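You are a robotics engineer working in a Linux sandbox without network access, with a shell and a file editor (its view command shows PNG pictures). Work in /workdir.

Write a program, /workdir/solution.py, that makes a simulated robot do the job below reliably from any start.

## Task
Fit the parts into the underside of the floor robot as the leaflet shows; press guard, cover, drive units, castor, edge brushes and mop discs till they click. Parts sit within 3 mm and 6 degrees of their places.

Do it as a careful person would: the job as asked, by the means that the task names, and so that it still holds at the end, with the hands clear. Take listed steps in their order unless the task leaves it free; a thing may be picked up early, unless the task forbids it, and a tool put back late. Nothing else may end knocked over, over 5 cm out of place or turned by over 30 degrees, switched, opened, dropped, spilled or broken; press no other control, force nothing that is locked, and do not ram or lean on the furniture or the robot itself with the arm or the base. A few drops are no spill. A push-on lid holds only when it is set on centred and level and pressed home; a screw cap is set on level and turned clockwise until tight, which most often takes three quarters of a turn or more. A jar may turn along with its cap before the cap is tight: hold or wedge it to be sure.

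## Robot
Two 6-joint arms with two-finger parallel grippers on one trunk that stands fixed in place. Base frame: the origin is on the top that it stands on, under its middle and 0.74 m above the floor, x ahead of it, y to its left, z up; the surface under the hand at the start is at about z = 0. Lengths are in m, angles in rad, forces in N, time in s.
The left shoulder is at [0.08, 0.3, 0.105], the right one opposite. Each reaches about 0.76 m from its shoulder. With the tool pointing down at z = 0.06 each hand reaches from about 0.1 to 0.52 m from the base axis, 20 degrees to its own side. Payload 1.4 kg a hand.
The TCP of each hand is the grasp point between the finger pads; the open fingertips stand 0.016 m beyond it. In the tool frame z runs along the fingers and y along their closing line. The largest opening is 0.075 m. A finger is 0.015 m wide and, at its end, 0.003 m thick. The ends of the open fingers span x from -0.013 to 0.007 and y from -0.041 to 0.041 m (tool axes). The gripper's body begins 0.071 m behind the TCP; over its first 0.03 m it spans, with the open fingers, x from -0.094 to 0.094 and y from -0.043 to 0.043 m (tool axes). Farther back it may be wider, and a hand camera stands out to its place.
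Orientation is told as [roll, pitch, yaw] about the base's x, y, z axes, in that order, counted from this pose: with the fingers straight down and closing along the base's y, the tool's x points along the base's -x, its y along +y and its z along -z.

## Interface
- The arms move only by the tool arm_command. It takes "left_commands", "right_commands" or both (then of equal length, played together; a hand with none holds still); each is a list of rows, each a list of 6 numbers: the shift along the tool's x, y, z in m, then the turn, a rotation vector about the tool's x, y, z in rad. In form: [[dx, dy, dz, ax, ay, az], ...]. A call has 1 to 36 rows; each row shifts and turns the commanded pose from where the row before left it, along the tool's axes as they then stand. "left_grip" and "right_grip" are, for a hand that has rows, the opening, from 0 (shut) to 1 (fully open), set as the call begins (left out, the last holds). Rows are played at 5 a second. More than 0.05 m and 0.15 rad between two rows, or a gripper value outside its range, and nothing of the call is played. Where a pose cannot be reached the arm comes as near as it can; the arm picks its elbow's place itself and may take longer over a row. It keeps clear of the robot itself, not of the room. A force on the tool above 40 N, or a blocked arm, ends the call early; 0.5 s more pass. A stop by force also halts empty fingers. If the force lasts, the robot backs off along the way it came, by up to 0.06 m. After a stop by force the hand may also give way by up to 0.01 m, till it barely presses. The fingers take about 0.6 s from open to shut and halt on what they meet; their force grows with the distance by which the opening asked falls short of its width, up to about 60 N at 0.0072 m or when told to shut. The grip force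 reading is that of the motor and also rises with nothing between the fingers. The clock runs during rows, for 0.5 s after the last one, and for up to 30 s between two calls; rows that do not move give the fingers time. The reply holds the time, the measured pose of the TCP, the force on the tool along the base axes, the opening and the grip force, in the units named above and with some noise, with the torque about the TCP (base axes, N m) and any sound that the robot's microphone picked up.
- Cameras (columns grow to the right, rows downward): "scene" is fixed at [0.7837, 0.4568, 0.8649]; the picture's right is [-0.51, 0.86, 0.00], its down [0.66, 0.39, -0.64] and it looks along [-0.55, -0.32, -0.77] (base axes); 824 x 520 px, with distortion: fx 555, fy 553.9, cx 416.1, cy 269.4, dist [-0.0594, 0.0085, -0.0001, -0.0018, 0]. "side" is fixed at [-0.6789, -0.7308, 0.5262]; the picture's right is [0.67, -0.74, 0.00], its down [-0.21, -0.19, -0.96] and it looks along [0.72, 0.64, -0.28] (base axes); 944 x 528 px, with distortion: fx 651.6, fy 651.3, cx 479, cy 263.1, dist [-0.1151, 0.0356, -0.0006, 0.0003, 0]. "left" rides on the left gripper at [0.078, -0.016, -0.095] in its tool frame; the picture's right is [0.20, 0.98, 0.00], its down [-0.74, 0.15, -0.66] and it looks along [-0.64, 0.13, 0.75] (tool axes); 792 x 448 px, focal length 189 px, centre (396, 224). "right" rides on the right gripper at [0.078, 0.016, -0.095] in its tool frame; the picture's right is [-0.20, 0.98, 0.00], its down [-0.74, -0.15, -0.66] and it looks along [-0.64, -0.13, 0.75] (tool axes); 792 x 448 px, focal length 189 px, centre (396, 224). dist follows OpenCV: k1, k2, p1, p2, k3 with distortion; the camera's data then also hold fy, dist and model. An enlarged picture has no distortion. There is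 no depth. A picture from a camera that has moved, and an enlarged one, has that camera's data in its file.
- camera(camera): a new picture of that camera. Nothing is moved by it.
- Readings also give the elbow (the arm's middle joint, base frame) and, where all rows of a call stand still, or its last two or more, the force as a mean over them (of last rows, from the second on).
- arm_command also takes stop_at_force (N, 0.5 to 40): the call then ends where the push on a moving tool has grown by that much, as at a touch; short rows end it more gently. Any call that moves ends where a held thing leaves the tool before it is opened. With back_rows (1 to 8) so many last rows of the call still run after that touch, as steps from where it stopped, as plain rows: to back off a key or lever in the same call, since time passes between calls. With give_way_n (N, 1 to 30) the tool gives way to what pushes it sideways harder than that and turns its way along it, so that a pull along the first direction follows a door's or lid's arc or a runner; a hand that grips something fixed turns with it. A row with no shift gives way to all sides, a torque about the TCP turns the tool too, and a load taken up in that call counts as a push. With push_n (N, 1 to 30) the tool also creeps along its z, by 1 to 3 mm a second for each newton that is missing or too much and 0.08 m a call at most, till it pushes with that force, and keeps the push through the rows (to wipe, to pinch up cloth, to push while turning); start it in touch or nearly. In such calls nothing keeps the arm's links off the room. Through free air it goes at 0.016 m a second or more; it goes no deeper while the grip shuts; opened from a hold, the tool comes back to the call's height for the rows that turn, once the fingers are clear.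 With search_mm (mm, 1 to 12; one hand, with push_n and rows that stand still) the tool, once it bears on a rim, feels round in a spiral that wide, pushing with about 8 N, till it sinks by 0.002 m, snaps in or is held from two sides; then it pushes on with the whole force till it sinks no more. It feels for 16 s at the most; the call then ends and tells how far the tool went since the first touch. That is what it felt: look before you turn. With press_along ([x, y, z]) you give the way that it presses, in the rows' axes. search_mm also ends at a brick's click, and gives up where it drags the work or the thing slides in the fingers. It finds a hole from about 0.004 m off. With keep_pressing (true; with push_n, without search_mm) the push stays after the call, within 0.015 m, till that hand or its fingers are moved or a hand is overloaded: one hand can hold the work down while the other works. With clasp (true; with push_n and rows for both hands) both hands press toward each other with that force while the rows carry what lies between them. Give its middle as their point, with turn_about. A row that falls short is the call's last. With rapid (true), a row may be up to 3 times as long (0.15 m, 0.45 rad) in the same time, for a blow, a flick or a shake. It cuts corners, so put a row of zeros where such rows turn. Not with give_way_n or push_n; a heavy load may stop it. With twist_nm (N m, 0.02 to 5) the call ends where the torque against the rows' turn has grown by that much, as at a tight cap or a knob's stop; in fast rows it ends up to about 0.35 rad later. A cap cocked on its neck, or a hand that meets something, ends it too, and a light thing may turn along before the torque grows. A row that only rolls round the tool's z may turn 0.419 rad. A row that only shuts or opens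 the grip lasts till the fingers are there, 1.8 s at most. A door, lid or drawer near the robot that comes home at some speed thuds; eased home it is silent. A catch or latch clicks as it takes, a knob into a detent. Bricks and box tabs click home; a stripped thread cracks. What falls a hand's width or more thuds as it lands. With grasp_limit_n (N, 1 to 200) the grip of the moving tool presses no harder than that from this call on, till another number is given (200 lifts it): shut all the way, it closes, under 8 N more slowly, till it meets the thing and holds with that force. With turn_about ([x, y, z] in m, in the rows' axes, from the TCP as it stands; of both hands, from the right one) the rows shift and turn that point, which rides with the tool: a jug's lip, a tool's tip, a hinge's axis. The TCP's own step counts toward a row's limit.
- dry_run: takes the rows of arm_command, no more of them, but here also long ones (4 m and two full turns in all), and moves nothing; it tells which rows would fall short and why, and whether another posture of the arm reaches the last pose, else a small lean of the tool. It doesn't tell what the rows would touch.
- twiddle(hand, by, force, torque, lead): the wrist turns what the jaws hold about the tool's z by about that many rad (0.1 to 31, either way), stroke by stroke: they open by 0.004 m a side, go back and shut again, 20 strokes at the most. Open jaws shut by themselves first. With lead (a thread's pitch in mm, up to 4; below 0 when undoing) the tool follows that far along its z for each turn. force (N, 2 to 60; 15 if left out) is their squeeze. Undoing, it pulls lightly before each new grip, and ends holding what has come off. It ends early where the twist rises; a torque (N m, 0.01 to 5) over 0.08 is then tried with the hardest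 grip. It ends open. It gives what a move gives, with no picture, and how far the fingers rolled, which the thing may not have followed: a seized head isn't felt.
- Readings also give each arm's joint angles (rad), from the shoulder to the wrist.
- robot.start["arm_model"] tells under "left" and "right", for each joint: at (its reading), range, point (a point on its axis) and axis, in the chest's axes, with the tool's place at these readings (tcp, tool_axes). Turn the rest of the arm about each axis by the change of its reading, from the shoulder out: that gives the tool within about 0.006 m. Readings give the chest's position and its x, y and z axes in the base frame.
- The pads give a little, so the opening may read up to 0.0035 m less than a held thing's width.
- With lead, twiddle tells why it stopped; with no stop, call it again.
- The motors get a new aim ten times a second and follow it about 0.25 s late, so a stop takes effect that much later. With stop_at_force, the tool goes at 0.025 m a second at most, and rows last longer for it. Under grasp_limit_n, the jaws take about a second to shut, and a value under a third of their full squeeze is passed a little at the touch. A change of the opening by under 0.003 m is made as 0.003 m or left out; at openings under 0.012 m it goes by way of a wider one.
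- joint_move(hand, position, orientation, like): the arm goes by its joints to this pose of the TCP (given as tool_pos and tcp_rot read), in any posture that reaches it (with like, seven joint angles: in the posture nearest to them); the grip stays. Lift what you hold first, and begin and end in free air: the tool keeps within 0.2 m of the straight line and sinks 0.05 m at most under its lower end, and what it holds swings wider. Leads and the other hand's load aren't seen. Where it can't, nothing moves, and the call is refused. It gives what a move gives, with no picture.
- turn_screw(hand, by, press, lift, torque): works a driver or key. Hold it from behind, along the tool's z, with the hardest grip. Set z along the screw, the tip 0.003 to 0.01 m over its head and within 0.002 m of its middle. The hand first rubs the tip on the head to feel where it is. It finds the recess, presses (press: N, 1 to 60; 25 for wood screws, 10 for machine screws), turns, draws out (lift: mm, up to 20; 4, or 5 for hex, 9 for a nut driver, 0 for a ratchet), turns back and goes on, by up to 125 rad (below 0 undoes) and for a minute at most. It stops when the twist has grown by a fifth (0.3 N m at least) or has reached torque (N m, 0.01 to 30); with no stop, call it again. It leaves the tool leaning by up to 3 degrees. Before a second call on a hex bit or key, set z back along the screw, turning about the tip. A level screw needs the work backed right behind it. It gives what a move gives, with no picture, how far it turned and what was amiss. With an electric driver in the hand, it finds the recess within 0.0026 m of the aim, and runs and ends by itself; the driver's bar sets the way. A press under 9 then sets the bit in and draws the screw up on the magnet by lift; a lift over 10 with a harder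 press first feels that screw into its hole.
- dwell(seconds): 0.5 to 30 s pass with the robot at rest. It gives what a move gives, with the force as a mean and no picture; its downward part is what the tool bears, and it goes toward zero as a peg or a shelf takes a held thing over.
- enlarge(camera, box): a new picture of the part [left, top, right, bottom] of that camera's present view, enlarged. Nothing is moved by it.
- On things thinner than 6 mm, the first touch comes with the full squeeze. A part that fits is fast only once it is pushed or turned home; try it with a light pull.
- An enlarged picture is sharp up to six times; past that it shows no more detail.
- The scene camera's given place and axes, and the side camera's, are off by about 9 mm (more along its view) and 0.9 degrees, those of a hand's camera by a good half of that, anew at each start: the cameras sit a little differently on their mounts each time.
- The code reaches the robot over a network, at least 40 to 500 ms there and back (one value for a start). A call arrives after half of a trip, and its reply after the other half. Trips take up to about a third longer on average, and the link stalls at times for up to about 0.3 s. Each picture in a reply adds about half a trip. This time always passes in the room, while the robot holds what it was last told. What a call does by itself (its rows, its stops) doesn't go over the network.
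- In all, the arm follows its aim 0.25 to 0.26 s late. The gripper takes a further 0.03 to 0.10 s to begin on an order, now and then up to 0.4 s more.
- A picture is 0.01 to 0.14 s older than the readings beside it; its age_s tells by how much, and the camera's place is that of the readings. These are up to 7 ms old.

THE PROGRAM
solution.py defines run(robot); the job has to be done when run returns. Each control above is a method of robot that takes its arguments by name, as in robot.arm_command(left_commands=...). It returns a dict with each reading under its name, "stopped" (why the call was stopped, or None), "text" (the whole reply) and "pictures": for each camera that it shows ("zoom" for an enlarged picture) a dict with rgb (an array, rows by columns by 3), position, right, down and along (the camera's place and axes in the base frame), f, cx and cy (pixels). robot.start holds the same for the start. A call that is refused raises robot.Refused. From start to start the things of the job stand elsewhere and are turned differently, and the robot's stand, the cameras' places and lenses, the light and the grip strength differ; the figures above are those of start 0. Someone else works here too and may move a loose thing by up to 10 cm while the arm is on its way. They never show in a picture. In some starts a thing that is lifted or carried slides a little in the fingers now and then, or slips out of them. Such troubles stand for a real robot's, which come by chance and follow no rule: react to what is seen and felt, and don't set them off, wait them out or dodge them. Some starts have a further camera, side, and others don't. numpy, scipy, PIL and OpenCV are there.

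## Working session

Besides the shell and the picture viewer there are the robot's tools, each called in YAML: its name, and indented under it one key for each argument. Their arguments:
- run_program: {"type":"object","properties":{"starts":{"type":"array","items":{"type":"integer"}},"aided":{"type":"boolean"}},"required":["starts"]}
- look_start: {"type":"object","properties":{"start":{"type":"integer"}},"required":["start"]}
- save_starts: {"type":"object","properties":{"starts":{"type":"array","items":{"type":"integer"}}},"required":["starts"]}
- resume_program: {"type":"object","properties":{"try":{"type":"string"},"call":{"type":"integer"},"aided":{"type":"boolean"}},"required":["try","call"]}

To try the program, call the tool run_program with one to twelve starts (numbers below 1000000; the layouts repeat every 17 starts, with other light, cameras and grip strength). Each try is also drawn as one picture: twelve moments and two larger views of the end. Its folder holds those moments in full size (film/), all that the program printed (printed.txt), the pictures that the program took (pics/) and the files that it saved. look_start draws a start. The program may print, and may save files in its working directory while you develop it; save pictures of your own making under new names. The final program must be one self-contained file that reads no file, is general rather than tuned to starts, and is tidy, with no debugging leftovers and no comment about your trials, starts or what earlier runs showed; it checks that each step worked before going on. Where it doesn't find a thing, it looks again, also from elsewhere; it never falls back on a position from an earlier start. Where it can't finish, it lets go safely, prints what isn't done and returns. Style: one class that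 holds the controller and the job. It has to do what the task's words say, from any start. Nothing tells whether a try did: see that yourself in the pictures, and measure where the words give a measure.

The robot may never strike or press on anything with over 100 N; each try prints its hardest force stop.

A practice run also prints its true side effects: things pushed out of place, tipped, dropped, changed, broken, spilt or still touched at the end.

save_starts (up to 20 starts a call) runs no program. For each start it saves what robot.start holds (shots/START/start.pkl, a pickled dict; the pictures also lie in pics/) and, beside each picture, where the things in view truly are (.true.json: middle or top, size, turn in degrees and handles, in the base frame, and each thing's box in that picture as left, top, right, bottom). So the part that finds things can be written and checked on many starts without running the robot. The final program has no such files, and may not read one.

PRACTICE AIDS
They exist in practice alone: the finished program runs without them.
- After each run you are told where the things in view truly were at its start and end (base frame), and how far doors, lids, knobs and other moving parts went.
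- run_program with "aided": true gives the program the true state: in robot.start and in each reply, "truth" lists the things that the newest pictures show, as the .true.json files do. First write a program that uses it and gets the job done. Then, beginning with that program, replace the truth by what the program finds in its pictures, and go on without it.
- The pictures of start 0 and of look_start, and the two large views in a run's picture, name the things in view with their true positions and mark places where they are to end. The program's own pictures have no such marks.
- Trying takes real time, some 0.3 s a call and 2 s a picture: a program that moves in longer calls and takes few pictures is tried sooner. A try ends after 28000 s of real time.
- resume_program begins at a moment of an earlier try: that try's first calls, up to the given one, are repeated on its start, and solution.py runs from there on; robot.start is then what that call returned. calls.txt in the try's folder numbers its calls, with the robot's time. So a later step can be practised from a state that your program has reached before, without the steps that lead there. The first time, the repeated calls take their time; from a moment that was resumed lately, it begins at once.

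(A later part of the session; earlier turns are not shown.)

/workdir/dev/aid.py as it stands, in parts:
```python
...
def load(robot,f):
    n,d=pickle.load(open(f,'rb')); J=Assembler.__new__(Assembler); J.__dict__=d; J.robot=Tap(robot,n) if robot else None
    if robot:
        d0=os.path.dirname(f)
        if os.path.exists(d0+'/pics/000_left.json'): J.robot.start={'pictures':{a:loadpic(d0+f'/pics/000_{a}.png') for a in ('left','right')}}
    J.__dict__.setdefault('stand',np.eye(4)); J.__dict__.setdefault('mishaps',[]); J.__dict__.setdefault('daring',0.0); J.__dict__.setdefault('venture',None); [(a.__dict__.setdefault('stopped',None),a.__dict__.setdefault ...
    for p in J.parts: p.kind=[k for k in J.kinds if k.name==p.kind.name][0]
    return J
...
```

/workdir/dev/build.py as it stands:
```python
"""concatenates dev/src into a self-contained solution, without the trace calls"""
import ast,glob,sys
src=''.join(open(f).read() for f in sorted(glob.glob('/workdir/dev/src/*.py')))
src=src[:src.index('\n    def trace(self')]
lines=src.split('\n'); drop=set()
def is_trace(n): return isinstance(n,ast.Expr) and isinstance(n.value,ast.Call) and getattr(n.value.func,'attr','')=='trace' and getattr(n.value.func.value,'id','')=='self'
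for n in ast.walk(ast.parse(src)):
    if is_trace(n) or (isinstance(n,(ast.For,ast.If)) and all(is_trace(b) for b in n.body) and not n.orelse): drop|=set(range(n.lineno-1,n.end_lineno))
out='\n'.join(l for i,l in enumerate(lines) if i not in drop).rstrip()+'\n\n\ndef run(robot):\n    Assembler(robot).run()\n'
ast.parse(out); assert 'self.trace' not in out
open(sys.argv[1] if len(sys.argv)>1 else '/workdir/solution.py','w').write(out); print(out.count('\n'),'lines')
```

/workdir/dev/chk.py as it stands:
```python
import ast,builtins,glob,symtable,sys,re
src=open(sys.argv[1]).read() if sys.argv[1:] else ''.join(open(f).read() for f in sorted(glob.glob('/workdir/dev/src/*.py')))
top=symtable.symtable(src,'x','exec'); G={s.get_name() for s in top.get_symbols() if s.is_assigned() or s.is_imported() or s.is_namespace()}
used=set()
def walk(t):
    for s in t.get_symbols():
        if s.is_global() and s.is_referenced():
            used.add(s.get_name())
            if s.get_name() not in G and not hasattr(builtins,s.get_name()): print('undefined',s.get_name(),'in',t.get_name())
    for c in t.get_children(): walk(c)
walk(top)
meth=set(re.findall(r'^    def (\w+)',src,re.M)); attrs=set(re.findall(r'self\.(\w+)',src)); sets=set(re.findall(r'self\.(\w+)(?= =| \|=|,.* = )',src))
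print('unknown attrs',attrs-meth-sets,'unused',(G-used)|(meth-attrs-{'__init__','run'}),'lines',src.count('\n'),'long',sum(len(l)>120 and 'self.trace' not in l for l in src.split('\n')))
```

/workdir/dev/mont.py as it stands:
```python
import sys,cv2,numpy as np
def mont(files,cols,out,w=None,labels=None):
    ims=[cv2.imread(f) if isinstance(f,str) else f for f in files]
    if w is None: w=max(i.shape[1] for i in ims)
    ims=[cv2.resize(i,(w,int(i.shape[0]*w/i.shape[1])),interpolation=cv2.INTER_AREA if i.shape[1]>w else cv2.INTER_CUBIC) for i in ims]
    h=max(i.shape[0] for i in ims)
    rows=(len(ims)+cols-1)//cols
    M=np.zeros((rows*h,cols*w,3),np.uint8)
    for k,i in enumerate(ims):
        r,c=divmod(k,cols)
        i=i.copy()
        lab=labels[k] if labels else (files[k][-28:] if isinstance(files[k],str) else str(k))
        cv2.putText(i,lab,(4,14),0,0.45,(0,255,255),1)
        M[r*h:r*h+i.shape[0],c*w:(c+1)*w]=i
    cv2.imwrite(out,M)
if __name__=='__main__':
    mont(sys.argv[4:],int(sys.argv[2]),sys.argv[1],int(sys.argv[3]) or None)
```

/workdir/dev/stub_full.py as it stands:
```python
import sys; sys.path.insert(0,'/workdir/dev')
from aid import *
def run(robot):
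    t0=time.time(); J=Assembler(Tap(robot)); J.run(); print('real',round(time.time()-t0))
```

View /workdir/runs/036_start240/film.png

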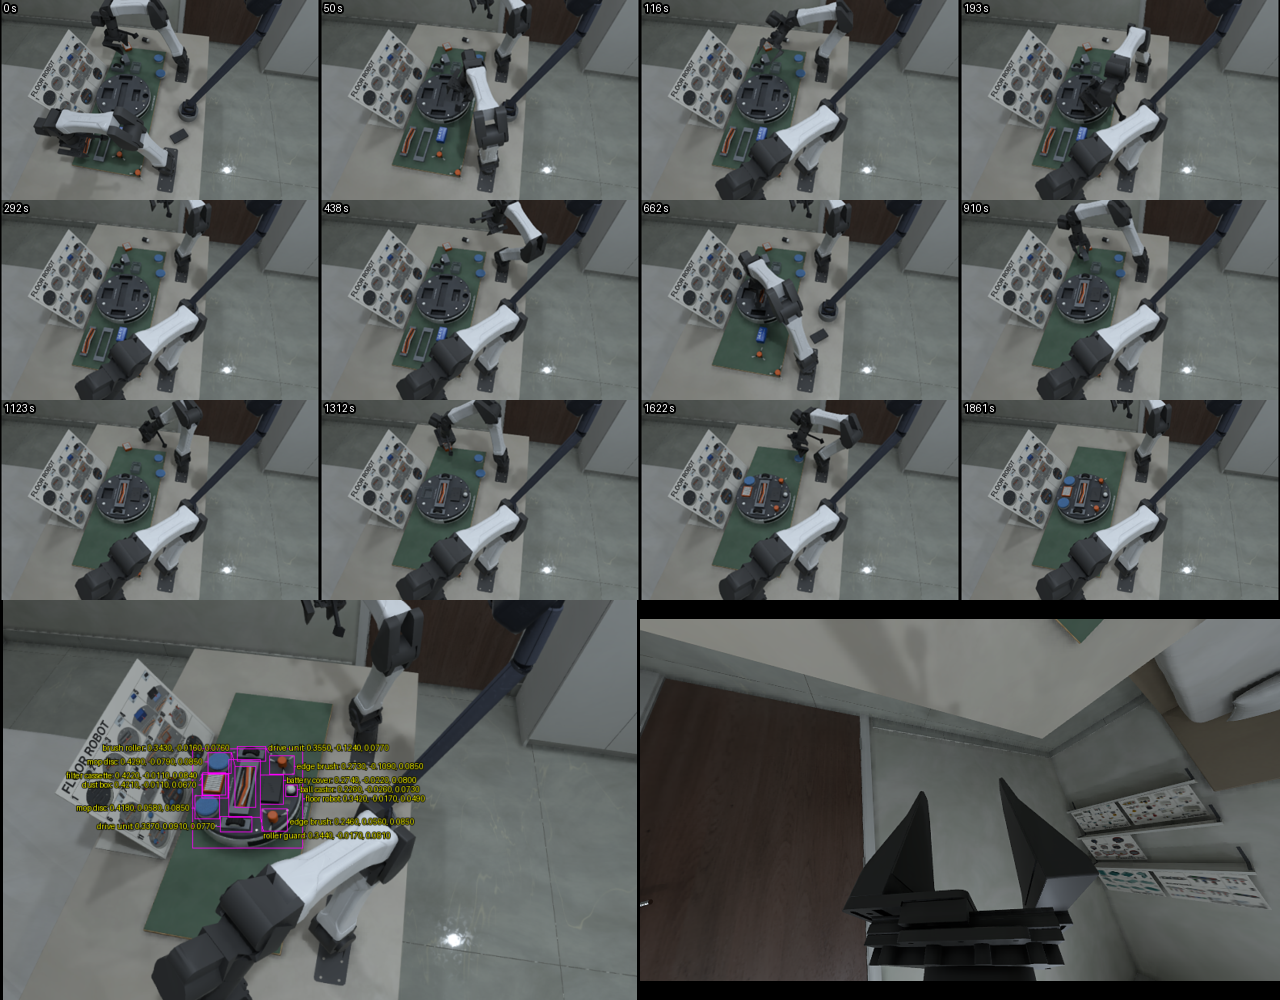

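```bash
cd /workdir; cp solution.py tmp/solution_036.py; ls runs/036_start240 | head; head -5 runs/036_start240/calls.txt | cut -c1-250; python - <<'EOF'
import json,glob
d=json.load(open(glob.glob('/workdir/shots/0/pics/*scene.true.json')[0]))
ts=d if isinstance(d,list) else d.get('things',d)
print(d.keys() if isinstance(d,dict) else '')
for t in ts[:5]: print(t)
EOF
```

```text
calls.txt
film
film.png
pics
printed.txt
solution.py
1 1.6 s joint_move
2 3.2 s arm_command
3 6.9 s arm_command
4 7.9 s joint_move
5 9.6 s arm_command
dict_keys(['time_s', 'things'])
{'name': 'floor robot', 'centre': [0.343, 0.17, 0.049], 'size': [0.28, 0.28, 0.073], 'yaw': -90.0, 'tilt': 0, 'foot_top_z': [0.012, 0.085], 'box': [325, 269, 489, 422]}
{'name': 'brush roller', 'centre': [0.455, 0.416, 0.028], 'size': [0.148, 0.033, 0.031], 'yaw': 101.0, 'tilt': 0, 'foot_top_z': [0.012, 0.043], 'box': [458, 441, 560, 497]}
{'name': 'battery pack', 'centre': [0.292, 0.421, 0.028], 'size': [0.071, 0.037, 0.032], 'yaw': 178.0, 'tilt': 0, 'foot_top_z': [0.012, 0.044], 'box': [531, 360, 571, 411]}
{'name': 'dust box', 'centre': [0.33, -0.04, 0.029], 'size': [0.066, 0.052, 0.034], 'yaw': -90.0, 'tilt': 0, 'foot_top_z': [0.012, 0.046], 'box': [292, 271, 338, 314]}
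{'name': 'filter cassette', 'centre': [0.485, -0.18, 0.022], 'size': [0.059, 0.045, 0.019], 'yaw': -17.0, 'tilt': 0, 'foot_top_z': [0.012, 0.031], 'box': [184, 304, 226, 340]}
```

```bash
cd /workdir; ls runs | head -20 | tr '\n' ' '; ls runs/002*/pics runs/003*/pics runs/004*/pics 2>/dev/null | grep png | head -60 | tr '\n' ' '; ls tmp | grep -i leaf
```

```text
002_start16 004_start0 005_start0 005_start2 006_start0 007_start0 007_start17 007_start34 007_start51 008_start2 009_start2 010_start2 011_start0 011_start2 012_start0 013_start0 014_start0 015_start0 016_start0 017_start0 000_left.png 000_right.png 000_scene.png 000_side.png 001_zoom.png 002_zoom.png 003_zoom.png 004_zoom.png 005_zoom.png 006_zoom.png 007_zoom.png 008_zoom.png 009_zoom.png 000_left.png 000_right.png 000_scene.png 000_side.png 
```

```bash
cd /workdir; python dev/mont.py tmp/m.png 3 530 runs/002_start16/pics/00[1-9]_zoom.png
```

```text
(no output)
```

View /workdir/tmp/m.png

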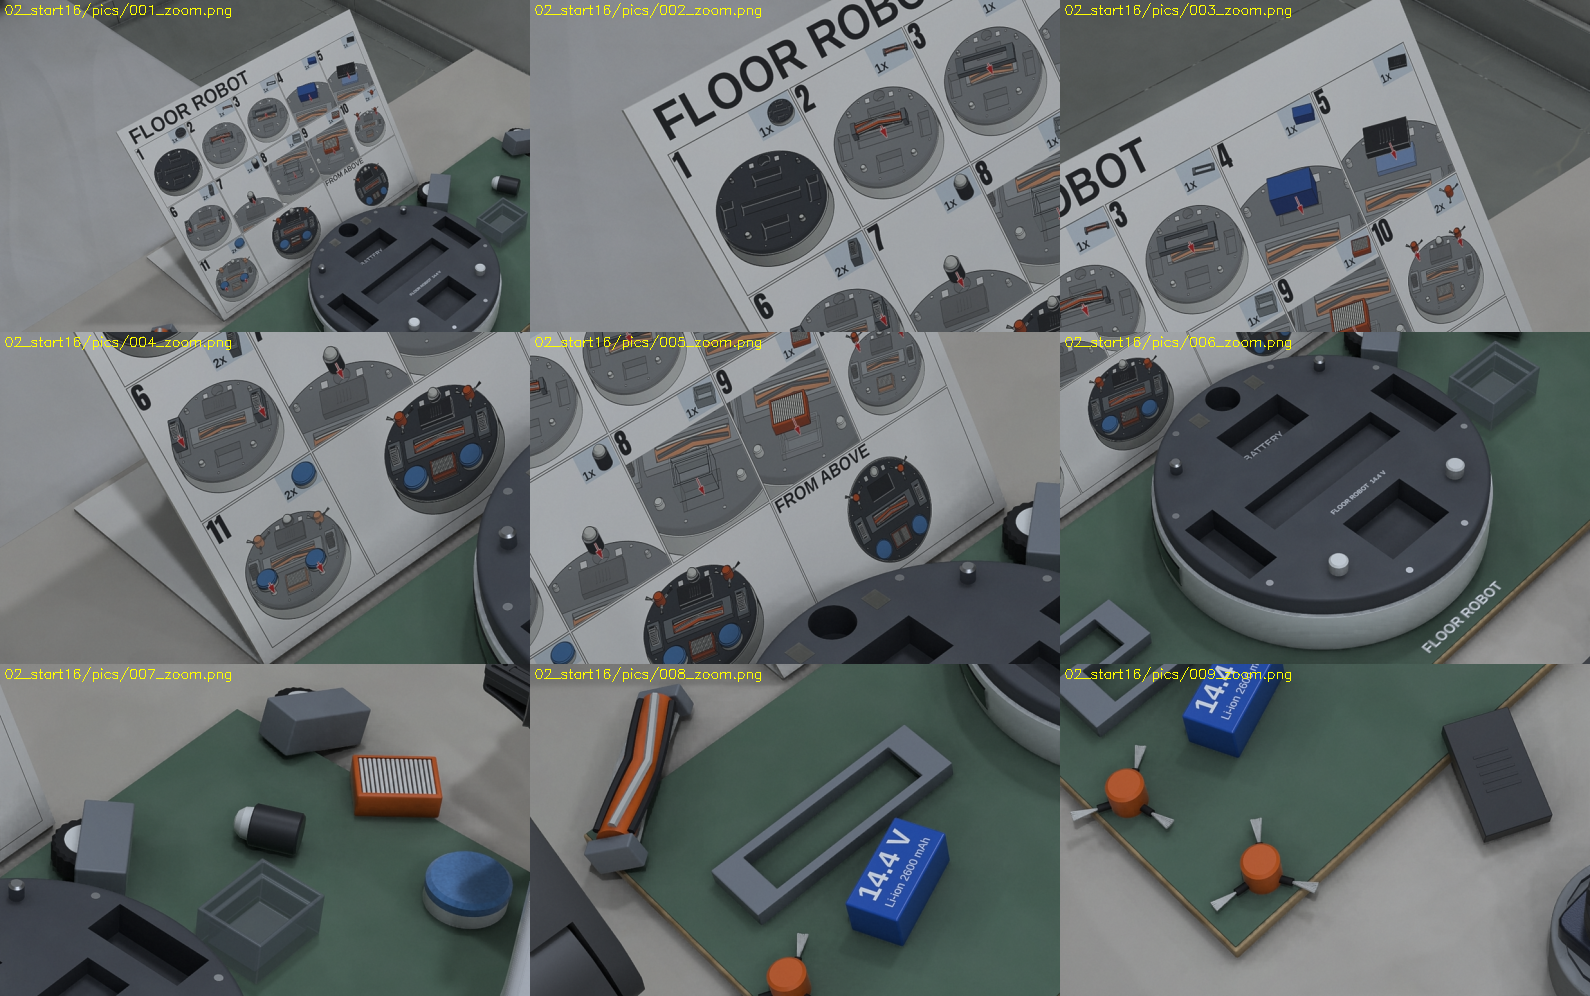

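```bash
cd /workdir; grep -v "^[0-9]* [0-9.]* s [a-z_]*$" runs/036_start247/calls.txt | head; echo; ls runs/036_start240/pics | wc -l; ls runs/036_start240/pics | tail -3; du -sh runs; df -h /workdir | tail -1
```

```text
500
927_zoom.png
928_zoom.json
928_zoom.png
12G	runs
/dev/vda        252G   14G   68G  17% /
```

```bash
cd /workdir; cp dev/stub_full.py solution.py; python dev/chk.py
```

```text
unknown attrs set() unused {'Assembler', 'section', 'misfit'} lines 2006 long 0
```

run_program:
  starts: [240,247,250,251,252,253,254,256,257,261,263,271]

```text
start 240: the program ran to its end; ended at 2145 s after 1043 calls; force stops 0; side effects: none; picture: runs/037_start240/film.png
truly, at the start (base frame, m): floor robot middle [0.342, -0.017, 0.049], turned 95.0 degrees; brush roller middle [0.45, 0.24, 0.028], turned -90.0 degrees; battery pack middle [0.3, 0.185, 0.028], turned -90.0 degrees; dust box middle [0.33, -0.24, 0.029], turned -90.0 degrees; filter cassette middle [0.428, -0.411, 0.022], turned -55.0 degrees; roller guard middle [0.375, 0.24, 0.019], turned -90.0 degrees; battery cover middle [0.03, 0.135, 0.006], turned -140.0 degrees; drive unit middle [0.435, -0.22, 0.039], turned -90.0 degrees; edge brush middle [0.287, 0.27, 0.023], turned -4.0 degrees; mop disc middle [0.182, -0.225, 0.023], turned -99.0 degrees; drive unit middle [0.414, -0.292, 0.026], turned 30.0 degrees; edge brush middle [0.195, 0.346, 0.023], turned 104.0 degrees; mop disc middle [0.213, -0.342, 0.023], turned -123.0 degrees; ball castor middle [0.326, -0.503, 0.014], turned 74.0 degrees; floor robot board middle [0.335, -0.03, 0.006], turned -90.0 degrees; floor robot leaflet middle [0.605, -0.03, 0.133], turned -90.0 degrees
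truly, at the end (base frame, m): floor robot middle [0.342, -0.017, 0.049], turned 95.0 degrees; brush roller middle [0.344, -0.017, 0.076], turned 95.0 degrees; battery pack middle [0.274, -0.022, 0.066], turned -85.0 degrees; dust box middle [0.422, -0.011, 0.067], turned -85.0 degrees; filter cassette middle [0.422, -0.011, 0.084], turned 94.0 degrees; roller guard middle [0.344, -0.017, 0.081], turned -85.0 degrees; battery cover middle [0.274, -0.022, 0.08], turned -85.0 degrees; drive unit middle [0.355, -0.124, 0.077], turned -85.0 degrees; edge brush middle [0.246, 0.056, 0.085], turned -59.0 degrees; mop disc middle [0.429, -0.079, 0.085], turned -151.0 degrees; drive unit middle [0.337, 0.091, 0.077], turned 95.0 degrees; edge brush middle [0.273, -0.109, 0.085], turned 80.0 degrees; mop disc middle [0.418, 0.058, 0.085], turned 47.0 degrees; ball castor middle [0.226, -0.026, 0.073], turned 1.0 degrees
Trying again: the dust box does not go in.
Trying again: the floor robot is not where it was.
Trying again: the floor robot is not where it was.
All parts are fitted.
real 1747

start 247: the program ran to its end; ended at 1632 s after 731 calls; force stops 0; side effects: none; picture: runs/037_start247/film.png
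truly, at the start (base frame, m): floor robot middle [0.343, 0.17, 0.049], turned -90.0 degrees; brush roller middle [0.49, 0.524, 0.027], turned -22.0 degrees; battery pack middle [0.3, 0.385, 0.028], turned -90.0 degrees; dust box middle [0.33, -0.04, 0.029], turned -90.0 degrees; filter cassette middle [0.309, -0.198, 0.022], turned -85.0 degrees; roller guard middle [0.375, 0.44, 0.019], turned -90.0 degrees; battery cover middle [0.163, 0.4, 0.015], turned 68.0 degrees; drive unit middle [0.454, -0.052, 0.026], turned -101.0 degrees; edge brush middle [0.303, 0.558, 0.023], turned -96.0 degrees; mop disc middle [0.235, -0.035, 0.023], turned -90.0 degrees; drive unit middle [0.388, -0.09, 0.026], turned 177.0 degrees; edge brush middle [0.157, 0.571, 0.014], turned 174.0 degrees; mop disc middle [0.137, -0.031, 0.011], turned 176.0 degrees; ball castor middle [0.458, -0.168, 0.026], turned 176.0 degrees; teal card box right front ear middle [-0.027, 0.363, -0.103], turned to -0.0 degrees (shut 90.0, open 0.0)
truly, at the end (base frame, m): floor robot middle [0.343, 0.17, 0.049], turned -90.0 degrees; brush roller middle [0.341, 0.17, 0.076], turned -90.0 degrees; battery pack middle [0.411, 0.17, 0.066], turned -90.0 degrees; dust box middle [0.263, 0.171, 0.067], turned -90.0 degrees; filter cassette middle [0.263, 0.17, 0.084], turned -90.0 degrees; roller guard middle [0.341, 0.17, 0.081], turned -90.0 degrees; battery cover middle [0.411, 0.17, 0.08], turned 90.0 degrees; drive unit middle [0.339, 0.062, 0.077], turned -90.0 degrees; edge brush middle [0.419, 0.089, 0.085], turned -109.0 degrees; mop disc middle [0.261, 0.101, 0.085], turned -76.0 degrees; drive unit middle [0.339, 0.278, 0.077], turned 90.0 degrees; edge brush middle [0.428, 0.247, 0.085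], turned 15.0 degrees; mop disc middle [0.261, 0.239, 0.085], turned 114.0 degrees; ball castor middle [0.459, 0.17, 0.073], turned -63.0 degrees; floor robot board middle [0.335, 0.17, 0.006], turned -90.0 degrees
truly, parts that move: teal card box right front ear turns from 90 (shut) to 0 (open) degrees: -0 at the start, -0 to -0 on the way, -0 at the end; teal card box right back ear turns from 90 (shut) to 0 (open) degrees: 0 at the start, 0 to 0 on the way, 0 at the end; teal card box right side turns from 90 (shut) to 0 (open) degrees: 0 at the start, 0 to 0 on the way, 0 at the end
All parts are fitted.
real 1467

start 250: the program ran to its end; ended at 3558 s after 1050 calls; force stops 0; side effects: none; picture: runs/037_start250/film.png
truly, at the start (base frame, m): floor robot middle [0.343, -0.23, 0.049], turned -90.0 degrees; brush roller middle [0.481, 0.084, 0.027], turned -144.0 degrees; battery pack middle [0.3, -0.015, 0.028], turned -90.0 degrees; dust box middle [0.352, -0.446, 0.029], turned -92.0 degrees; filter cassette middle [0.355, -0.575, 0.022], turned -23.0 degrees; roller guard middle [0.375, 0.04, 0.019], turned -90.0 degrees; battery cover middle [0.082, -0.117, 0.006], turned 99.0 degrees; drive unit middle [0.451, -0.433, 0.026], turned 103.0 degrees; edge brush middle [0.287, 0.1, 0.023], turned -90.0 degrees; mop disc middle [0.14, -0.511, 0.011], turned 76.0 degrees; drive unit middle [0.435, -0.49, 0.039], turned -90.0 degrees; edge brush middle [0.146, 0.042, 0.013], turned -23.0 degrees; mop disc middle [0.23, -0.488, 0.023], turned -168.0 degrees; ball castor middle [0.493, -0.567, 0.026], turned -121.0 degrees
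truly, at the end (base frame, m): floor robot middle [0.343, -0.23, 0.049], turned -90.0 degrees; brush roller middle [0.049, 0.144, 0.015], turned -149.0 degrees; battery pack middle [0.3, -0.015, 0.028], turned -90.0 degrees; dust box middle [0.352, -0.446, 0.029], turned -91.0 degrees; filter cassette middle [0.355, -0.575, 0.022], turned -23.0 degrees; roller guard middle [0.375, 0.04, 0.019], turned -90.0 degrees; battery cover middle [0.082, -0.117, 0.006], turned 99.0 degrees; drive unit middle [0.451, -0.433, 0.026], turned 104.0 degrees; edge brush middle [0.287, 0.1, 0.023], turned -90.0 degrees; mop disc middle [0.14, -0.511, 0.011], turned 76.0 degrees; drive unit middle [0.435, -0.49, 0.039], turned -90.0 degrees; edge brush middle [0.146, 0.042, 0.013], turned -23.0 degrees; mop disc middle [0.23, -0.488, 0.023], turned -168.0 degrees; ball castor middle [0.493, -0.567, 0.026], turned -121.0 degrees; floor robot board middle [0.335, -0.23, 0.006], turned -90.0 degrees
Trying again: the brush roller is not held as it should be.
Trying again: the brush roller is not held as it should be.
Trying again: the brush roller is not where it was.
Stopping: a brush roller was not found.
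Not fitted: brush roller, roller guard, battery, battery cover, drive unit, drive unit, castor, dust box, filter, edge brush, edge brush, mop disc, mop disc.
real 2521

start 251: the program ran to its end; ended at 1791 s after 781 calls; force stops 0; side effects: none; picture: runs/037_start251/film.png
truly, at the start (base frame, m): floor robot middle [0.343, 0.17, 0.049], turned -90.0 degrees; brush roller middle [0.466, 0.536, 0.027], turned -69.0 degrees; battery pack middle [0.287, 0.409, 0.028], turned -81.0 degrees; dust box middle [0.33, -0.04, 0.029], turned -90.0 degrees; filter cassette middle [0.327, -0.18, 0.022], turned 79.0 degrees; roller guard middle [0.375, 0.44, 0.019], turned -90.0 degrees; battery cover middle [0.095, 0.466, 0.006], turned -85.0 degrees; drive unit middle [0.482, -0.027, 0.026], turned 0.0 degrees; edge brush middle [0.297, 0.521, 0.023], turned 157.0 degrees; mop disc middle [0.251, -0.03, 0.023], turned -15.0 degrees; drive unit middle [0.411, -0.084, 0.026], turned 29.0 degrees; edge brush middle [0.205, 0.364, 0.023], turned 151.0 degrees; mop disc middle [0.192, -0.144, 0.023], turned -63.0 degrees; ball castor middle [0.47, -0.13, 0.026], turned -132.0 degrees
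truly, at the end (base frame, m): floor robot middle [0.343, 0.17, 0.049], turned -90.0 degrees; brush roller middle [0.341, 0.17, 0.076], turned -90.0 degrees; battery pack middle [0.411, 0.17, 0.066], turned 90.0 degrees; dust box middle [0.263, 0.17, 0.067], turned -90.0 degrees; filter cassette middle [0.264, 0.17, 0.084], turned 90.0 degrees; roller guard middle [0.341, 0.17, 0.081], turned -91.0 degrees; battery cover middle [0.411, 0.17, 0.08], turned -90.0 degrees; drive unit middle [0.339, 0.062, 0.077], turned 90.0 degrees; edge brush middle [0.427, 0.262, 0.085], turned 170.0 degrees; mop disc middle [0.261, 0.101, 0.085], turned -155.0 degrees; drive unit middle [0.339, 0.278, 0.077], turned 90.0 degrees; edge brush middle [0.418, 0.086, 0.085], turned -93.0 degrees; mop disc middle [0.261, 0.239, 0.085], turned -141.0 degrees; ball castor middle [0.459, 0.17, 0.073], turned -50.0 degrees; floor robot board middle [0.335, 0.17, 0.006], turned -90.0 degrees
All parts are fitted.
real 1705

start 252: the program ran to its end; ended at 1470 s after 709 calls; force stops 0; side effects: none; picture: runs/037_start252/film.png
truly, at the start (base frame, m): floor robot middle [0.343, 0.17, 0.049], turned -90.0 degrees; brush roller middle [0.45, 0.44, 0.028], turned -90.0 degrees; battery pack middle [0.296, 0.362, 0.028], turned -70.0 degrees; dust box middle [0.33, -0.04, 0.029], turned -90.0 degrees; filter cassette middle [0.43, -0.102, 0.022], turned -156.0 degrees; roller guard middle [0.379, 0.478, 0.019], turned -96.0 degrees; battery cover middle [0.183, 0.363, 0.018], turned -92.0 degrees; drive unit middle [0.435, -0.02, 0.039], turned -90.0 degrees; edge brush middle [0.285, 0.487, 0.023], turned -102.0 degrees; mop disc middle [0.132, -0.025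, 0.011], turned 175.0 degrees; drive unit middle [0.337, -0.231, 0.024], turned -90.0 degrees; edge brush middle [0.184, 0.485, 0.023], turned -146.0 degrees; mop disc middle [0.238, -0.1, 0.023], turned -11.0 degrees; ball castor middle [0.393, -0.188, 0.026], turned -110.0 degrees; floor robot board middle [0.335, 0.17, 0.006], turned -90.0 degrees; floor robot leaflet middle [0.605, 0.17, 0.133], turned -90.0 degrees
truly, at the end (base frame, m): floor robot middle [0.343, 0.17, 0.049], turned -90.0 degrees; brush roller middle [0.341, 0.17, 0.076], turned -90.0 degrees; battery pack middle [0.41, 0.17, 0.066], turned -90.0 degrees; dust box middle [0.263, 0.171, 0.067], turned -90.0 degrees; filter cassette middle [0.263, 0.17, 0.084], turned -90.0 degrees; roller guard middle [0.341, 0.17, 0.081], turned 90.0 degrees; battery cover middle [0.411, 0.17, 0.08], turned 90.0 degrees; drive unit middle [0.339, 0.278, 0.077], turned -90.0 degrees; edge brush middle [0.428, 0.094, 0.085], turned 166.0 degrees; mop disc middle [0.261, 0.101, 0.085], turned -137.0 degrees; drive unit middle [0.339, 0.062, 0.077], turned -90.0 degrees; edge brush middle [0.433, 0.251, 0.085], turned 67.0 degrees; mop disc middle [0.261, 0.239, 0.085], turned -95.0 degrees; ball castor middle [0.459, 0.17, 0.073], turned -152.0 degrees; floor robot board middle [0.335, 0.17, 0.006], turned -90.0 degrees
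Trying again: the roller guard is not where it was.
All parts are fitted.
real 1338

start 253: the program ran to its end; ended at 1580 s after 811 calls; force stops 0; side effects: none; picture: runs/037_start253/film.png
truly, at the start (base frame, m): floor robot middle [0.338, 0.171, 0.049], turned -91.0 degrees; brush roller middle [0.447, 0.44, 0.028], turned -91.0 degrees; battery pack middle [0.297, 0.387, 0.028], turned -91.0 degrees; dust box middle [0.312, -0.04, 0.029], turned -100.0 degrees; filter cassette middle [0.392, -0.099, 0.022], turned -174.0 degrees; roller guard middle [0.372, 0.441, 0.019], turned -91.0 degrees; battery cover middle [0.152, 0.463, 0.014], turned -122.0 degrees; drive unit middle [0.458, -0.021, 0.026], turned 165.0 degrees; edge brush middle [0.284, 0.531, 0.023], turned -121.0 degrees; mop disc middle [0.152, -0.018, 0.018], turned -73.0 degrees; drive unit middle [0.333, -0.24, 0.018], turned -91.0 degrees; edge brush middle [0.141, 0.565, 0.013], turned -147.0 degrees; mop disc middle [0.152, -0.148, 0.018], turned 144.0 degrees; ball castor middle [0.474, -0.131, 0.026], turned -150.0 degrees; floor robot board middle [0.33, 0.171, 0.006], turned -91.0 degrees; floor robot leaflet middle [0.605, 0.17, 0.133], turned -90.0 degrees
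truly, at the end (base frame, m): floor robot middle [0.338, 0.171, 0.049], turned -91.0 degrees; brush roller middle [0.336, 0.171, 0.076], turned -91.0 degrees; battery pack middle [0.406, 0.171, 0.066], turned -90.0 degrees; dust box middle [0.258, 0.172, 0.067], turned -90.0 degrees; filter cassette middle [0.259, 0.172, 0.084], turned 90.0 degrees; roller guard middle [0.336, 0.171, 0.081], turned -91.0 degrees; battery cover middle [0.406, 0.171, 0.08], turned -91.0 degrees; drive unit middle [0.335, 0.279, 0.077], turned 90.0 degrees; edge brush middle [0.428, 0.087, 0.085], turned 92.0 degrees; mop disc middle [0.255, 0.103, 0.085], turned -26.0 degrees; drive unit middle [0.333, 0.063, 0.077], turned 90.0 degrees; edge brush middle [0.426, 0.248, 0.085], turned 33.0 degrees; mop disc middle [0.257, 0.241, 0.085], turned -124.0 degrees; ball castor middle [0.454, 0.17, 0.073], turned -94.0 degrees; floor robot board middle [0.33, 0.171, 0.006], turned -91.0 degrees
Trying again: the fingers do not get around the drive unit.
Trying again: the filter is not where it was.
All parts are fitted.
real 1573

start 254: the program ran to its end; ended at 1668 s after 816 calls; force stops 0; side effects: none; picture: runs/037_start254/film.png
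truly, at the start (base frame, m): floor robot middle [0.343, -0.23, 0.049], turned -90.0 degrees; brush roller middle [0.5, 0.107, 0.026], turned 132.0 degrees; battery pack middle [0.303, 0.046, 0.028], turned -67.0 degrees; dust box middle [0.33, -0.44, 0.029], turned -90.0 degrees; filter cassette middle [0.351, -0.617, 0.022], turned 42.0 degrees; roller guard middle [0.375, 0.04, 0.019], turned -90.0 degrees; battery cover middle [0.143, -0.034, 0.013], turned 154.0 degrees; drive unit middle [0.456, -0.418, 0.026], turned 35.0 degrees; edge brush middle [0.292, 0.138, 0.023], turned -82.0 degrees; mop disc middle [0.139, -0.523, 0.011], turned -41.0 degrees; drive unit middle [0.444, -0.635, 0.023], turned -90.0 degrees; edge brush middle [0.205, 0.112, 0.023], turned 54.0 degrees; mop disc middle [0.253, -0.564, 0.023], turned 140.0 degrees; ball castor middle [0.385, -0.517, 0.026], turned 114.0 degrees; floor robot board middle [0.335, -0.23, 0.006], turned -90.0 degrees
truly, at the end (base frame, m): floor robot middle [0.343, -0.23, 0.049], turned -90.0 degrees; brush roller middle [0.341, -0.23, 0.076], turned -90.0 degrees; battery pack middle [0.41, -0.23, 0.066], turned -90.0 degrees; dust box middle [0.263, -0.23, 0.067], turned 90.0 degrees; filter cassette middle [0.263, -0.23, 0.084], turned 90.0 degrees; roller guard middle [0.341, -0.23, 0.081], turned -90.0 degrees; battery cover middle [0.411, -0.23, 0.08], turned 90.0 degrees; drive unit middle [0.339, -0.338, 0.077], turned 90.0 degrees; edge brush middle [0.421, -0.308, 0.085], turned -142.0 degrees; mop disc middle [0.261, -0.161, 0.085], turned 19.0 degrees; drive unit middle [0.339, -0.122, 0.077], turned 90.0 degrees; edge brush middle [0.433, -0.147, 0.085], turned 83.0 degrees; mop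 disc middle [0.261, -0.299, 0.085], turned -129.0 degrees; ball castor middle [0.459, -0.23, 0.073], turned 140.0 degrees; floor robot board middle [0.335, -0.23, 0.006], turned -90.0 degrees
All parts are fitted.
real 1509

start 256: the program ran to its end; ended at 2143 s after 1008 calls; force stops 0; side effects: none; picture: runs/037_start256/film.png
truly, at the start (base frame, m): floor robot middle [0.337, -0.132, 0.049], turned -91.0 degrees; brush roller middle [0.5, 0.19, 0.025], turned -109.0 degrees; battery pack middle [0.297, 0.083, 0.028], turned -91.0 degrees; dust box middle [0.334, -0.329, 0.029], turned -179.0 degrees; filter cassette middle [0.454, -0.394, 0.022], turned -27.0 degrees; roller guard middle [0.373, 0.137, 0.019], turned -91.0 degrees; battery cover middle [0.167, 0.085, 0.017], turned 18.0 degrees; drive unit middle [0.426, -0.324, 0.039], turned -91.0 degrees; edge brush middle [0.293, 0.221, 0.023], turned -118.0 degrees; mop disc middle [0.223, -0.467, 0.023], turned -178.0 degrees; drive unit middle [0.495, -0.511, 0.024], turned -9.0 degrees; edge brush middle [0.186, 0.249, 0.023], turned 122.0 degrees; mop disc middle [0.137, -0.443, 0.011], turned 72.0 degrees; ball castor middle [0.309, -0.425, 0.026], turned 59.0 degrees; floor robot board middle [0.329, -0.132, 0.006], turned -91.0 degrees
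truly, at the end (base frame, m): floor robot middle [0.337, -0.132, 0.049], turned -91.0 degrees; brush roller middle [0.335, -0.132, 0.076], turned -91.0 degrees; battery pack middle [0.404, -0.133, 0.066], turned -91.0 degrees; dust box middle [0.257, -0.132, 0.067], turned -91.0 degrees; filter cassette middle [0.256, -0.132, 0.084], turned 89.0 degrees; roller guard middle [0.335, -0.132, 0.081], turned -91.0 degrees; battery cover middle [0.405, -0.133, 0.08], turned -91.0 degrees; drive unit middle [0.331, -0.24, 0.077], turned -91.0 degrees; edge brush middle [0.417, -0.043, 0.085], turned -152.0 degrees; mop disc middle [0.256, -0.062, 0.085], turned -90.0 degrees; drive unit middle [0.334, -0.024, 0.077], turned -91.0 degrees; edge brush middle [0.425, -0.222, 0.085], turned 58.0 degrees; mop disc middle [0.254, -0.2, 0.085], turned 115.0 degrees; ball castor middle [0.453, -0.134, 0.073], turned 106.0 degrees
Trying again: the battery cover is not where it was.
Trying again: the drive unit is not where it was.
All parts are fitted.
real 1783

start 257: the program ran to its end; ended at 1533 s after 787 calls; force stops 0; side effects: none; picture: runs/037_start257/film.png
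truly, at the start (base frame, m): floor robot middle [0.342, -0.017, 0.049], turned 95.0 degrees; brush roller middle [0.45, 0.24, 0.028], turned -90.0 degrees; battery pack middle [0.3, 0.185, 0.028], turned -90.0 degrees; dust box middle [0.33, -0.24, 0.029], turned -90.0 degrees; filter cassette middle [0.428, -0.411, 0.022], turned -55.0 degrees; roller guard middle [0.375, 0.24, 0.019], turned -90.0 degrees; battery cover middle [0.03, 0.135, 0.006], turned -140.0 degrees; drive unit middle [0.435, -0.22, 0.039], turned -90.0 degrees; edge brush middle [0.287, 0.27, 0.023], turned -4.0 degrees; mop disc middle [0.182, -0.225, 0.023], turned -99.0 degrees; drive unit middle [0.414, -0.292, 0.026], turned 30.0 degrees; edge brush middle [0.195, 0.346, 0.023], turned 104.0 degrees; mop disc middle [0.213, -0.342, 0.023], turned -123.0 degrees; ball castor middle [0.326, -0.503, 0.014], turned 74.0 degrees; floor robot board middle [0.335, -0.03, 0.006], turned -90.0 degrees; floor robot leaflet middle [0.605, -0.03, 0.133], turned -90.0 degrees
truly, at the end (base frame, m): floor robot middle [0.342, -0.017, 0.049], turned 95.0 degrees; brush roller middle [0.344, -0.017, 0.076], turned 94.0 degrees; battery pack middle [0.274, -0.022, 0.066], turned -85.0 degrees; dust box middle [0.422, -0.011, 0.067], turned -85.0 degrees; filter cassette middle [0.423, -0.011, 0.084], turned 94.0 degrees; roller guard middle [0.344, -0.017, 0.081], turned -86.0 degrees; battery cover middle [0.274, -0.022, 0.08], turned -86.0 degrees; drive unit middle [0.355, -0.124, 0.077], turned -85.0 degrees; edge brush middle [0.259, -0.111, 0.085], turned -56.0 degrees; mop disc middle [0.418, 0.058, 0.085], turned -65.0 degrees; drive unit middle [0.337, 0.091, 0.077], turned -85.0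 degrees; edge brush middle [0.249, 0.053, 0.085], turned -24.0 degrees; mop disc middle [0.429, -0.079, 0.085], turned -100.0 degrees; ball castor middle [0.226, -0.026, 0.073], turned -178.0 degrees
truly, parts that move: teal card box right front ear turns from 90 (shut) to 0 (open) degrees: -0 at the start, -0 to -0 on the way, -0 at the end; teal card box right lid wing turns from 90 (shut) to 0 (open) degrees: 0 at the start, 0 to 0 on the way, 0 at the end; teal card box right back ear turns from 90 (shut) to 0 (open) degrees: 0 at the start, 0 to 0 on the way, 0 at the end; teal card box right side turns from 90 (shut) to 0 (open) degrees: 0 at the start, 0 to 0 on the way, 0 at the end
All parts are fitted.
real 1413

start 261: the program ran to its end; ended at 2173 s after 952 calls; force stops 0; side effects: none; picture: runs/037_start261/film.png
truly, at the start (base frame, m): floor robot middle [0.342, 0.193, 0.049], turned -90.0 degrees; brush roller middle [0.498, 0.512, 0.026], turned -58.0 degrees; battery pack middle [0.302, 0.43, 0.028], turned 77.0 degrees; dust box middle [0.33, -0.017, 0.029], turned -90.0 degrees; filter cassette middle [0.359, -0.139, 0.022], turned 104.0 degrees; roller guard middle [0.373, 0.463, 0.019], turned -90.0 degrees; battery cover middle [0.133, 0.429, 0.012], turned -26.0 degrees; drive unit middle [0.458, 0.013, 0.026], turned 58.0 degrees; edge brush middle [0.285, 0.523, 0.023], turned -90.0 degrees; mop disc middle [0.141, -0.033, 0.011], turned 106.0 degrees; drive unit middle [0.485, -0.159, 0.026], turned -50.0 degrees; edge brush middle [0.15, 0.54, 0.013], turned 8.0 degrees; mop disc middle [0.165, -0.154, 0.019], turned -110.0 degrees; ball castor middle [0.298, -0.091, 0.026], turned 77.0 degrees
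truly, at the end (base frame, m): floor robot middle [0.342, 0.193, 0.049], turned -90.0 degrees; brush roller middle [0.34, 0.192, 0.076], turned -90.0 degrees; battery pack middle [0.41, 0.193, 0.066], turned 90.0 degrees; dust box middle [0.261, 0.193, 0.067], turned -90.0 degrees; filter cassette middle [0.261, 0.193, 0.084], turned 90.0 degrees; roller guard middle [0.34, 0.193, 0.081], turned -90.0 degrees; battery cover middle [0.41, 0.193, 0.08], turned 91.0 degrees; drive unit middle [0.337, 0.301, 0.077], turned 90.0 degrees; edge brush middle [0.421, 0.116, 0.085], turned -150.0 degrees; mop disc middle [0.26, 0.123, 0.085], turned 32.0 degrees; drive unit middle [0.338, 0.085, 0.077], turned 90.0 degrees; edge brush middle [0.423, 0.285, 0.085], turned -170.0 degrees; mop disc middle [0.259, 0.261, 0.085], turned -23.0 degrees; ball castor middle [0.458, 0.193, 0.073], turned 107.0 degrees; floor robot board middle [0.334, 0.193, 0.006], turned -90.0 degrees
Trying again: the battery is not held as it should be.
Trying again: the battery is not where it was.
Trying again: the left arm was stopped on its way.
All parts are fitted.
real 1812

start 263: the program ran to its end; ended at 2095 s after 925 calls; force stops 0; side effects: none; picture: runs/037_start263/film.png
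truly, at the start (base frame, m): floor robot middle [0.343, -0.13, 0.049], turned -90.0 degrees; brush roller middle [0.486, 0.168, 0.027], turned 127.0 degrees; battery pack middle [0.297, 0.118, 0.028], turned -173.0 degrees; dust box middle [0.33, -0.34, 0.029], turned -90.0 degrees; filter cassette middle [0.338, -0.513, 0.022], turned -16.0 degrees; roller guard middle [0.383, 0.182, 0.019], turned 92.0 degrees; battery cover middle [0.166, 0.137, 0.016], turned 46.0 degrees; drive unit middle [0.42, -0.324, 0.026], turned -8.0 degrees; edge brush middle [0.302, 0.219, 0.023], turned 108.0 degrees; mop disc middle [0.235, -0.335, 0.023], turned -90.0 degrees; drive unit middle [0.336, -0.426, 0.026], turned -6.0 degrees; edge brush middle [0.144, -0.008, 0.013], turned -151.0 degrees; mop disc middle [0.187, -0.412, 0.023], turned 169.0 degrees; ball castor middle [0.452, -0.511, 0.026], turned 104.0 degrees; floor robot board middle [0.335, -0.13, 0.006], turned -90.0 degrees
truly, at the end (base frame, m): floor robot middle [0.343, -0.13, 0.049], turned -90.0 degrees; brush roller middle [0.341, -0.13, 0.076], turned -90.0 degrees; battery pack middle [0.411, -0.13, 0.066], turned -90.0 degrees; dust box middle [0.262, -0.13, 0.067], turned 90.0 degrees; filter cassette middle [0.262, -0.131, 0.084], turned 90.0 degrees; roller guard middle [0.341, -0.13, 0.081], turned -90.0 degrees; battery cover middle [0.411, -0.13, 0.08], turned 90.0 degrees; drive unit middle [0.339, -0.022, 0.077], turned -90.0 degrees; edge brush middle [0.419, -0.218, 0.085], turned -58.0 degrees; mop disc middle [0.261, -0.199, 0.085], turned -18.0 degrees; drive unit middle [0.339, -0.238, 0.077], turned -90.0 degrees; edge brush middle [0.426, -0.054, 0.085], turned 2.0 degrees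; mop disc middle [0.261, -0.061, 0.085], turned -176.0 degrees; ball castor middle [0.459, -0.13, 0.073], turned -94.0 degrees; floor robot board middle [0.335, -0.13, 0.006], turned -90.0 degrees
All parts are fitted.
real 1728

start 271: the program ran to its end; ended at 2217 s after 1015 calls; force stops 0; side effects: none; picture: runs/037_start271/film.png
truly, at the start (base frame, m): floor robot middle [0.343, -0.23, 0.049], turned -90.0 degrees; brush roller middle [0.5, 0.107, 0.026], turned 132.0 degrees; battery pack middle [0.303, 0.046, 0.028], turned -67.0 degrees; dust box middle [0.33, -0.44, 0.029], turned -90.0 degrees; filter cassette middle [0.351, -0.617, 0.022], turned 42.0 degrees; roller guard middle [0.375, 0.04, 0.019], turned -90.0 degrees; battery cover middle [0.143, -0.034, 0.013], turned 154.0 degrees; drive unit middle [0.456, -0.418, 0.026], turned 35.0 degrees; edge brush middle [0.292, 0.138, 0.023], turned -82.0 degrees; mop disc middle [0.139, -0.523, 0.011], turned -41.0 degrees; drive unit middle [0.444, -0.635, 0.023], turned -90.0 degrees; edge brush middle [0.205, 0.112, 0.023], turned 54.0 degrees; mop disc middle [0.253, -0.564, 0.023], turned 140.0 degrees; ball castor middle [0.385, -0.517, 0.026], turned 114.0 degrees; grey goods tray middle [0.082, -0.53, -0.099], turned -90.0 degrees; scrubbing disc middle [-0.013, -0.54, -0.212], turned -90.0 degrees
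truly, at the end (base frame, m): floor robot middle [0.343, -0.23, 0.049], turned -90.0 degrees; brush roller middle [0.341, -0.23, 0.076], turned -90.0 degrees; battery pack middle [0.411, -0.231, 0.066], turned -90.0 degrees; dust box middle [0.263, -0.23, 0.067], turned 90.0 degrees; filter cassette middle [0.263, -0.23, 0.084], turned 90.0 degrees; roller guard middle [0.341, -0.23, 0.081], turned -90.0 degrees; battery cover middle [0.411, -0.23, 0.08], turned 90.0 degrees; drive unit middle [0.339, -0.338, 0.077], turned 90.0 degrees; edge brush middle [0.419, -0.143, 0.085], turned -112.0 degrees; mop disc middle [0.261, -0.161, 0.085], turned 34.0 degrees; drive unit middle [0.339, -0.122, 0.077], turned -90.0 degrees; edge brush middle [0.433, -0.311, 0.085], turned 112.0 degrees; mop disc middle [0.261, -0.299, 0.085], turned -131.0 degrees; ball castor middle [0.459, -0.23, 0.073], turned 139.0 degrees; floor robot board middle [0.335, -0.23, 0.006], turned -90.0 degrees; grey goods tray middle [0.082, -0.53, -0.099], turned -90.0 degrees
truly, parts that move: teal card box right side turns from 90 (shut) to 0 (open) degrees: 0 at the start, 0 to 0 on the way, 0 at the end; teal card box right front ear turns from 90 (shut) to 0 (open) degrees: -0 at the start, -0 to -0 on the way, -0 at the end; teal card box right lid wing turns from 90 (shut) to 0 (open) degrees: 0 at the start, 0 to 0 on the way, 0 at the end; teal card box right back ear turns from 90 (shut) to 0 (open) degrees: 0 at the start, 0 to 0 on the way, 0 at the end
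Trying again: the roller guard is not where it was.
Trying again: the right arm was stopped on its way.
Trying again: the drive unit is not held as it should be.
Trying again: the fingers do not get around the drive unit.
All parts are fitted.
real 1880
```

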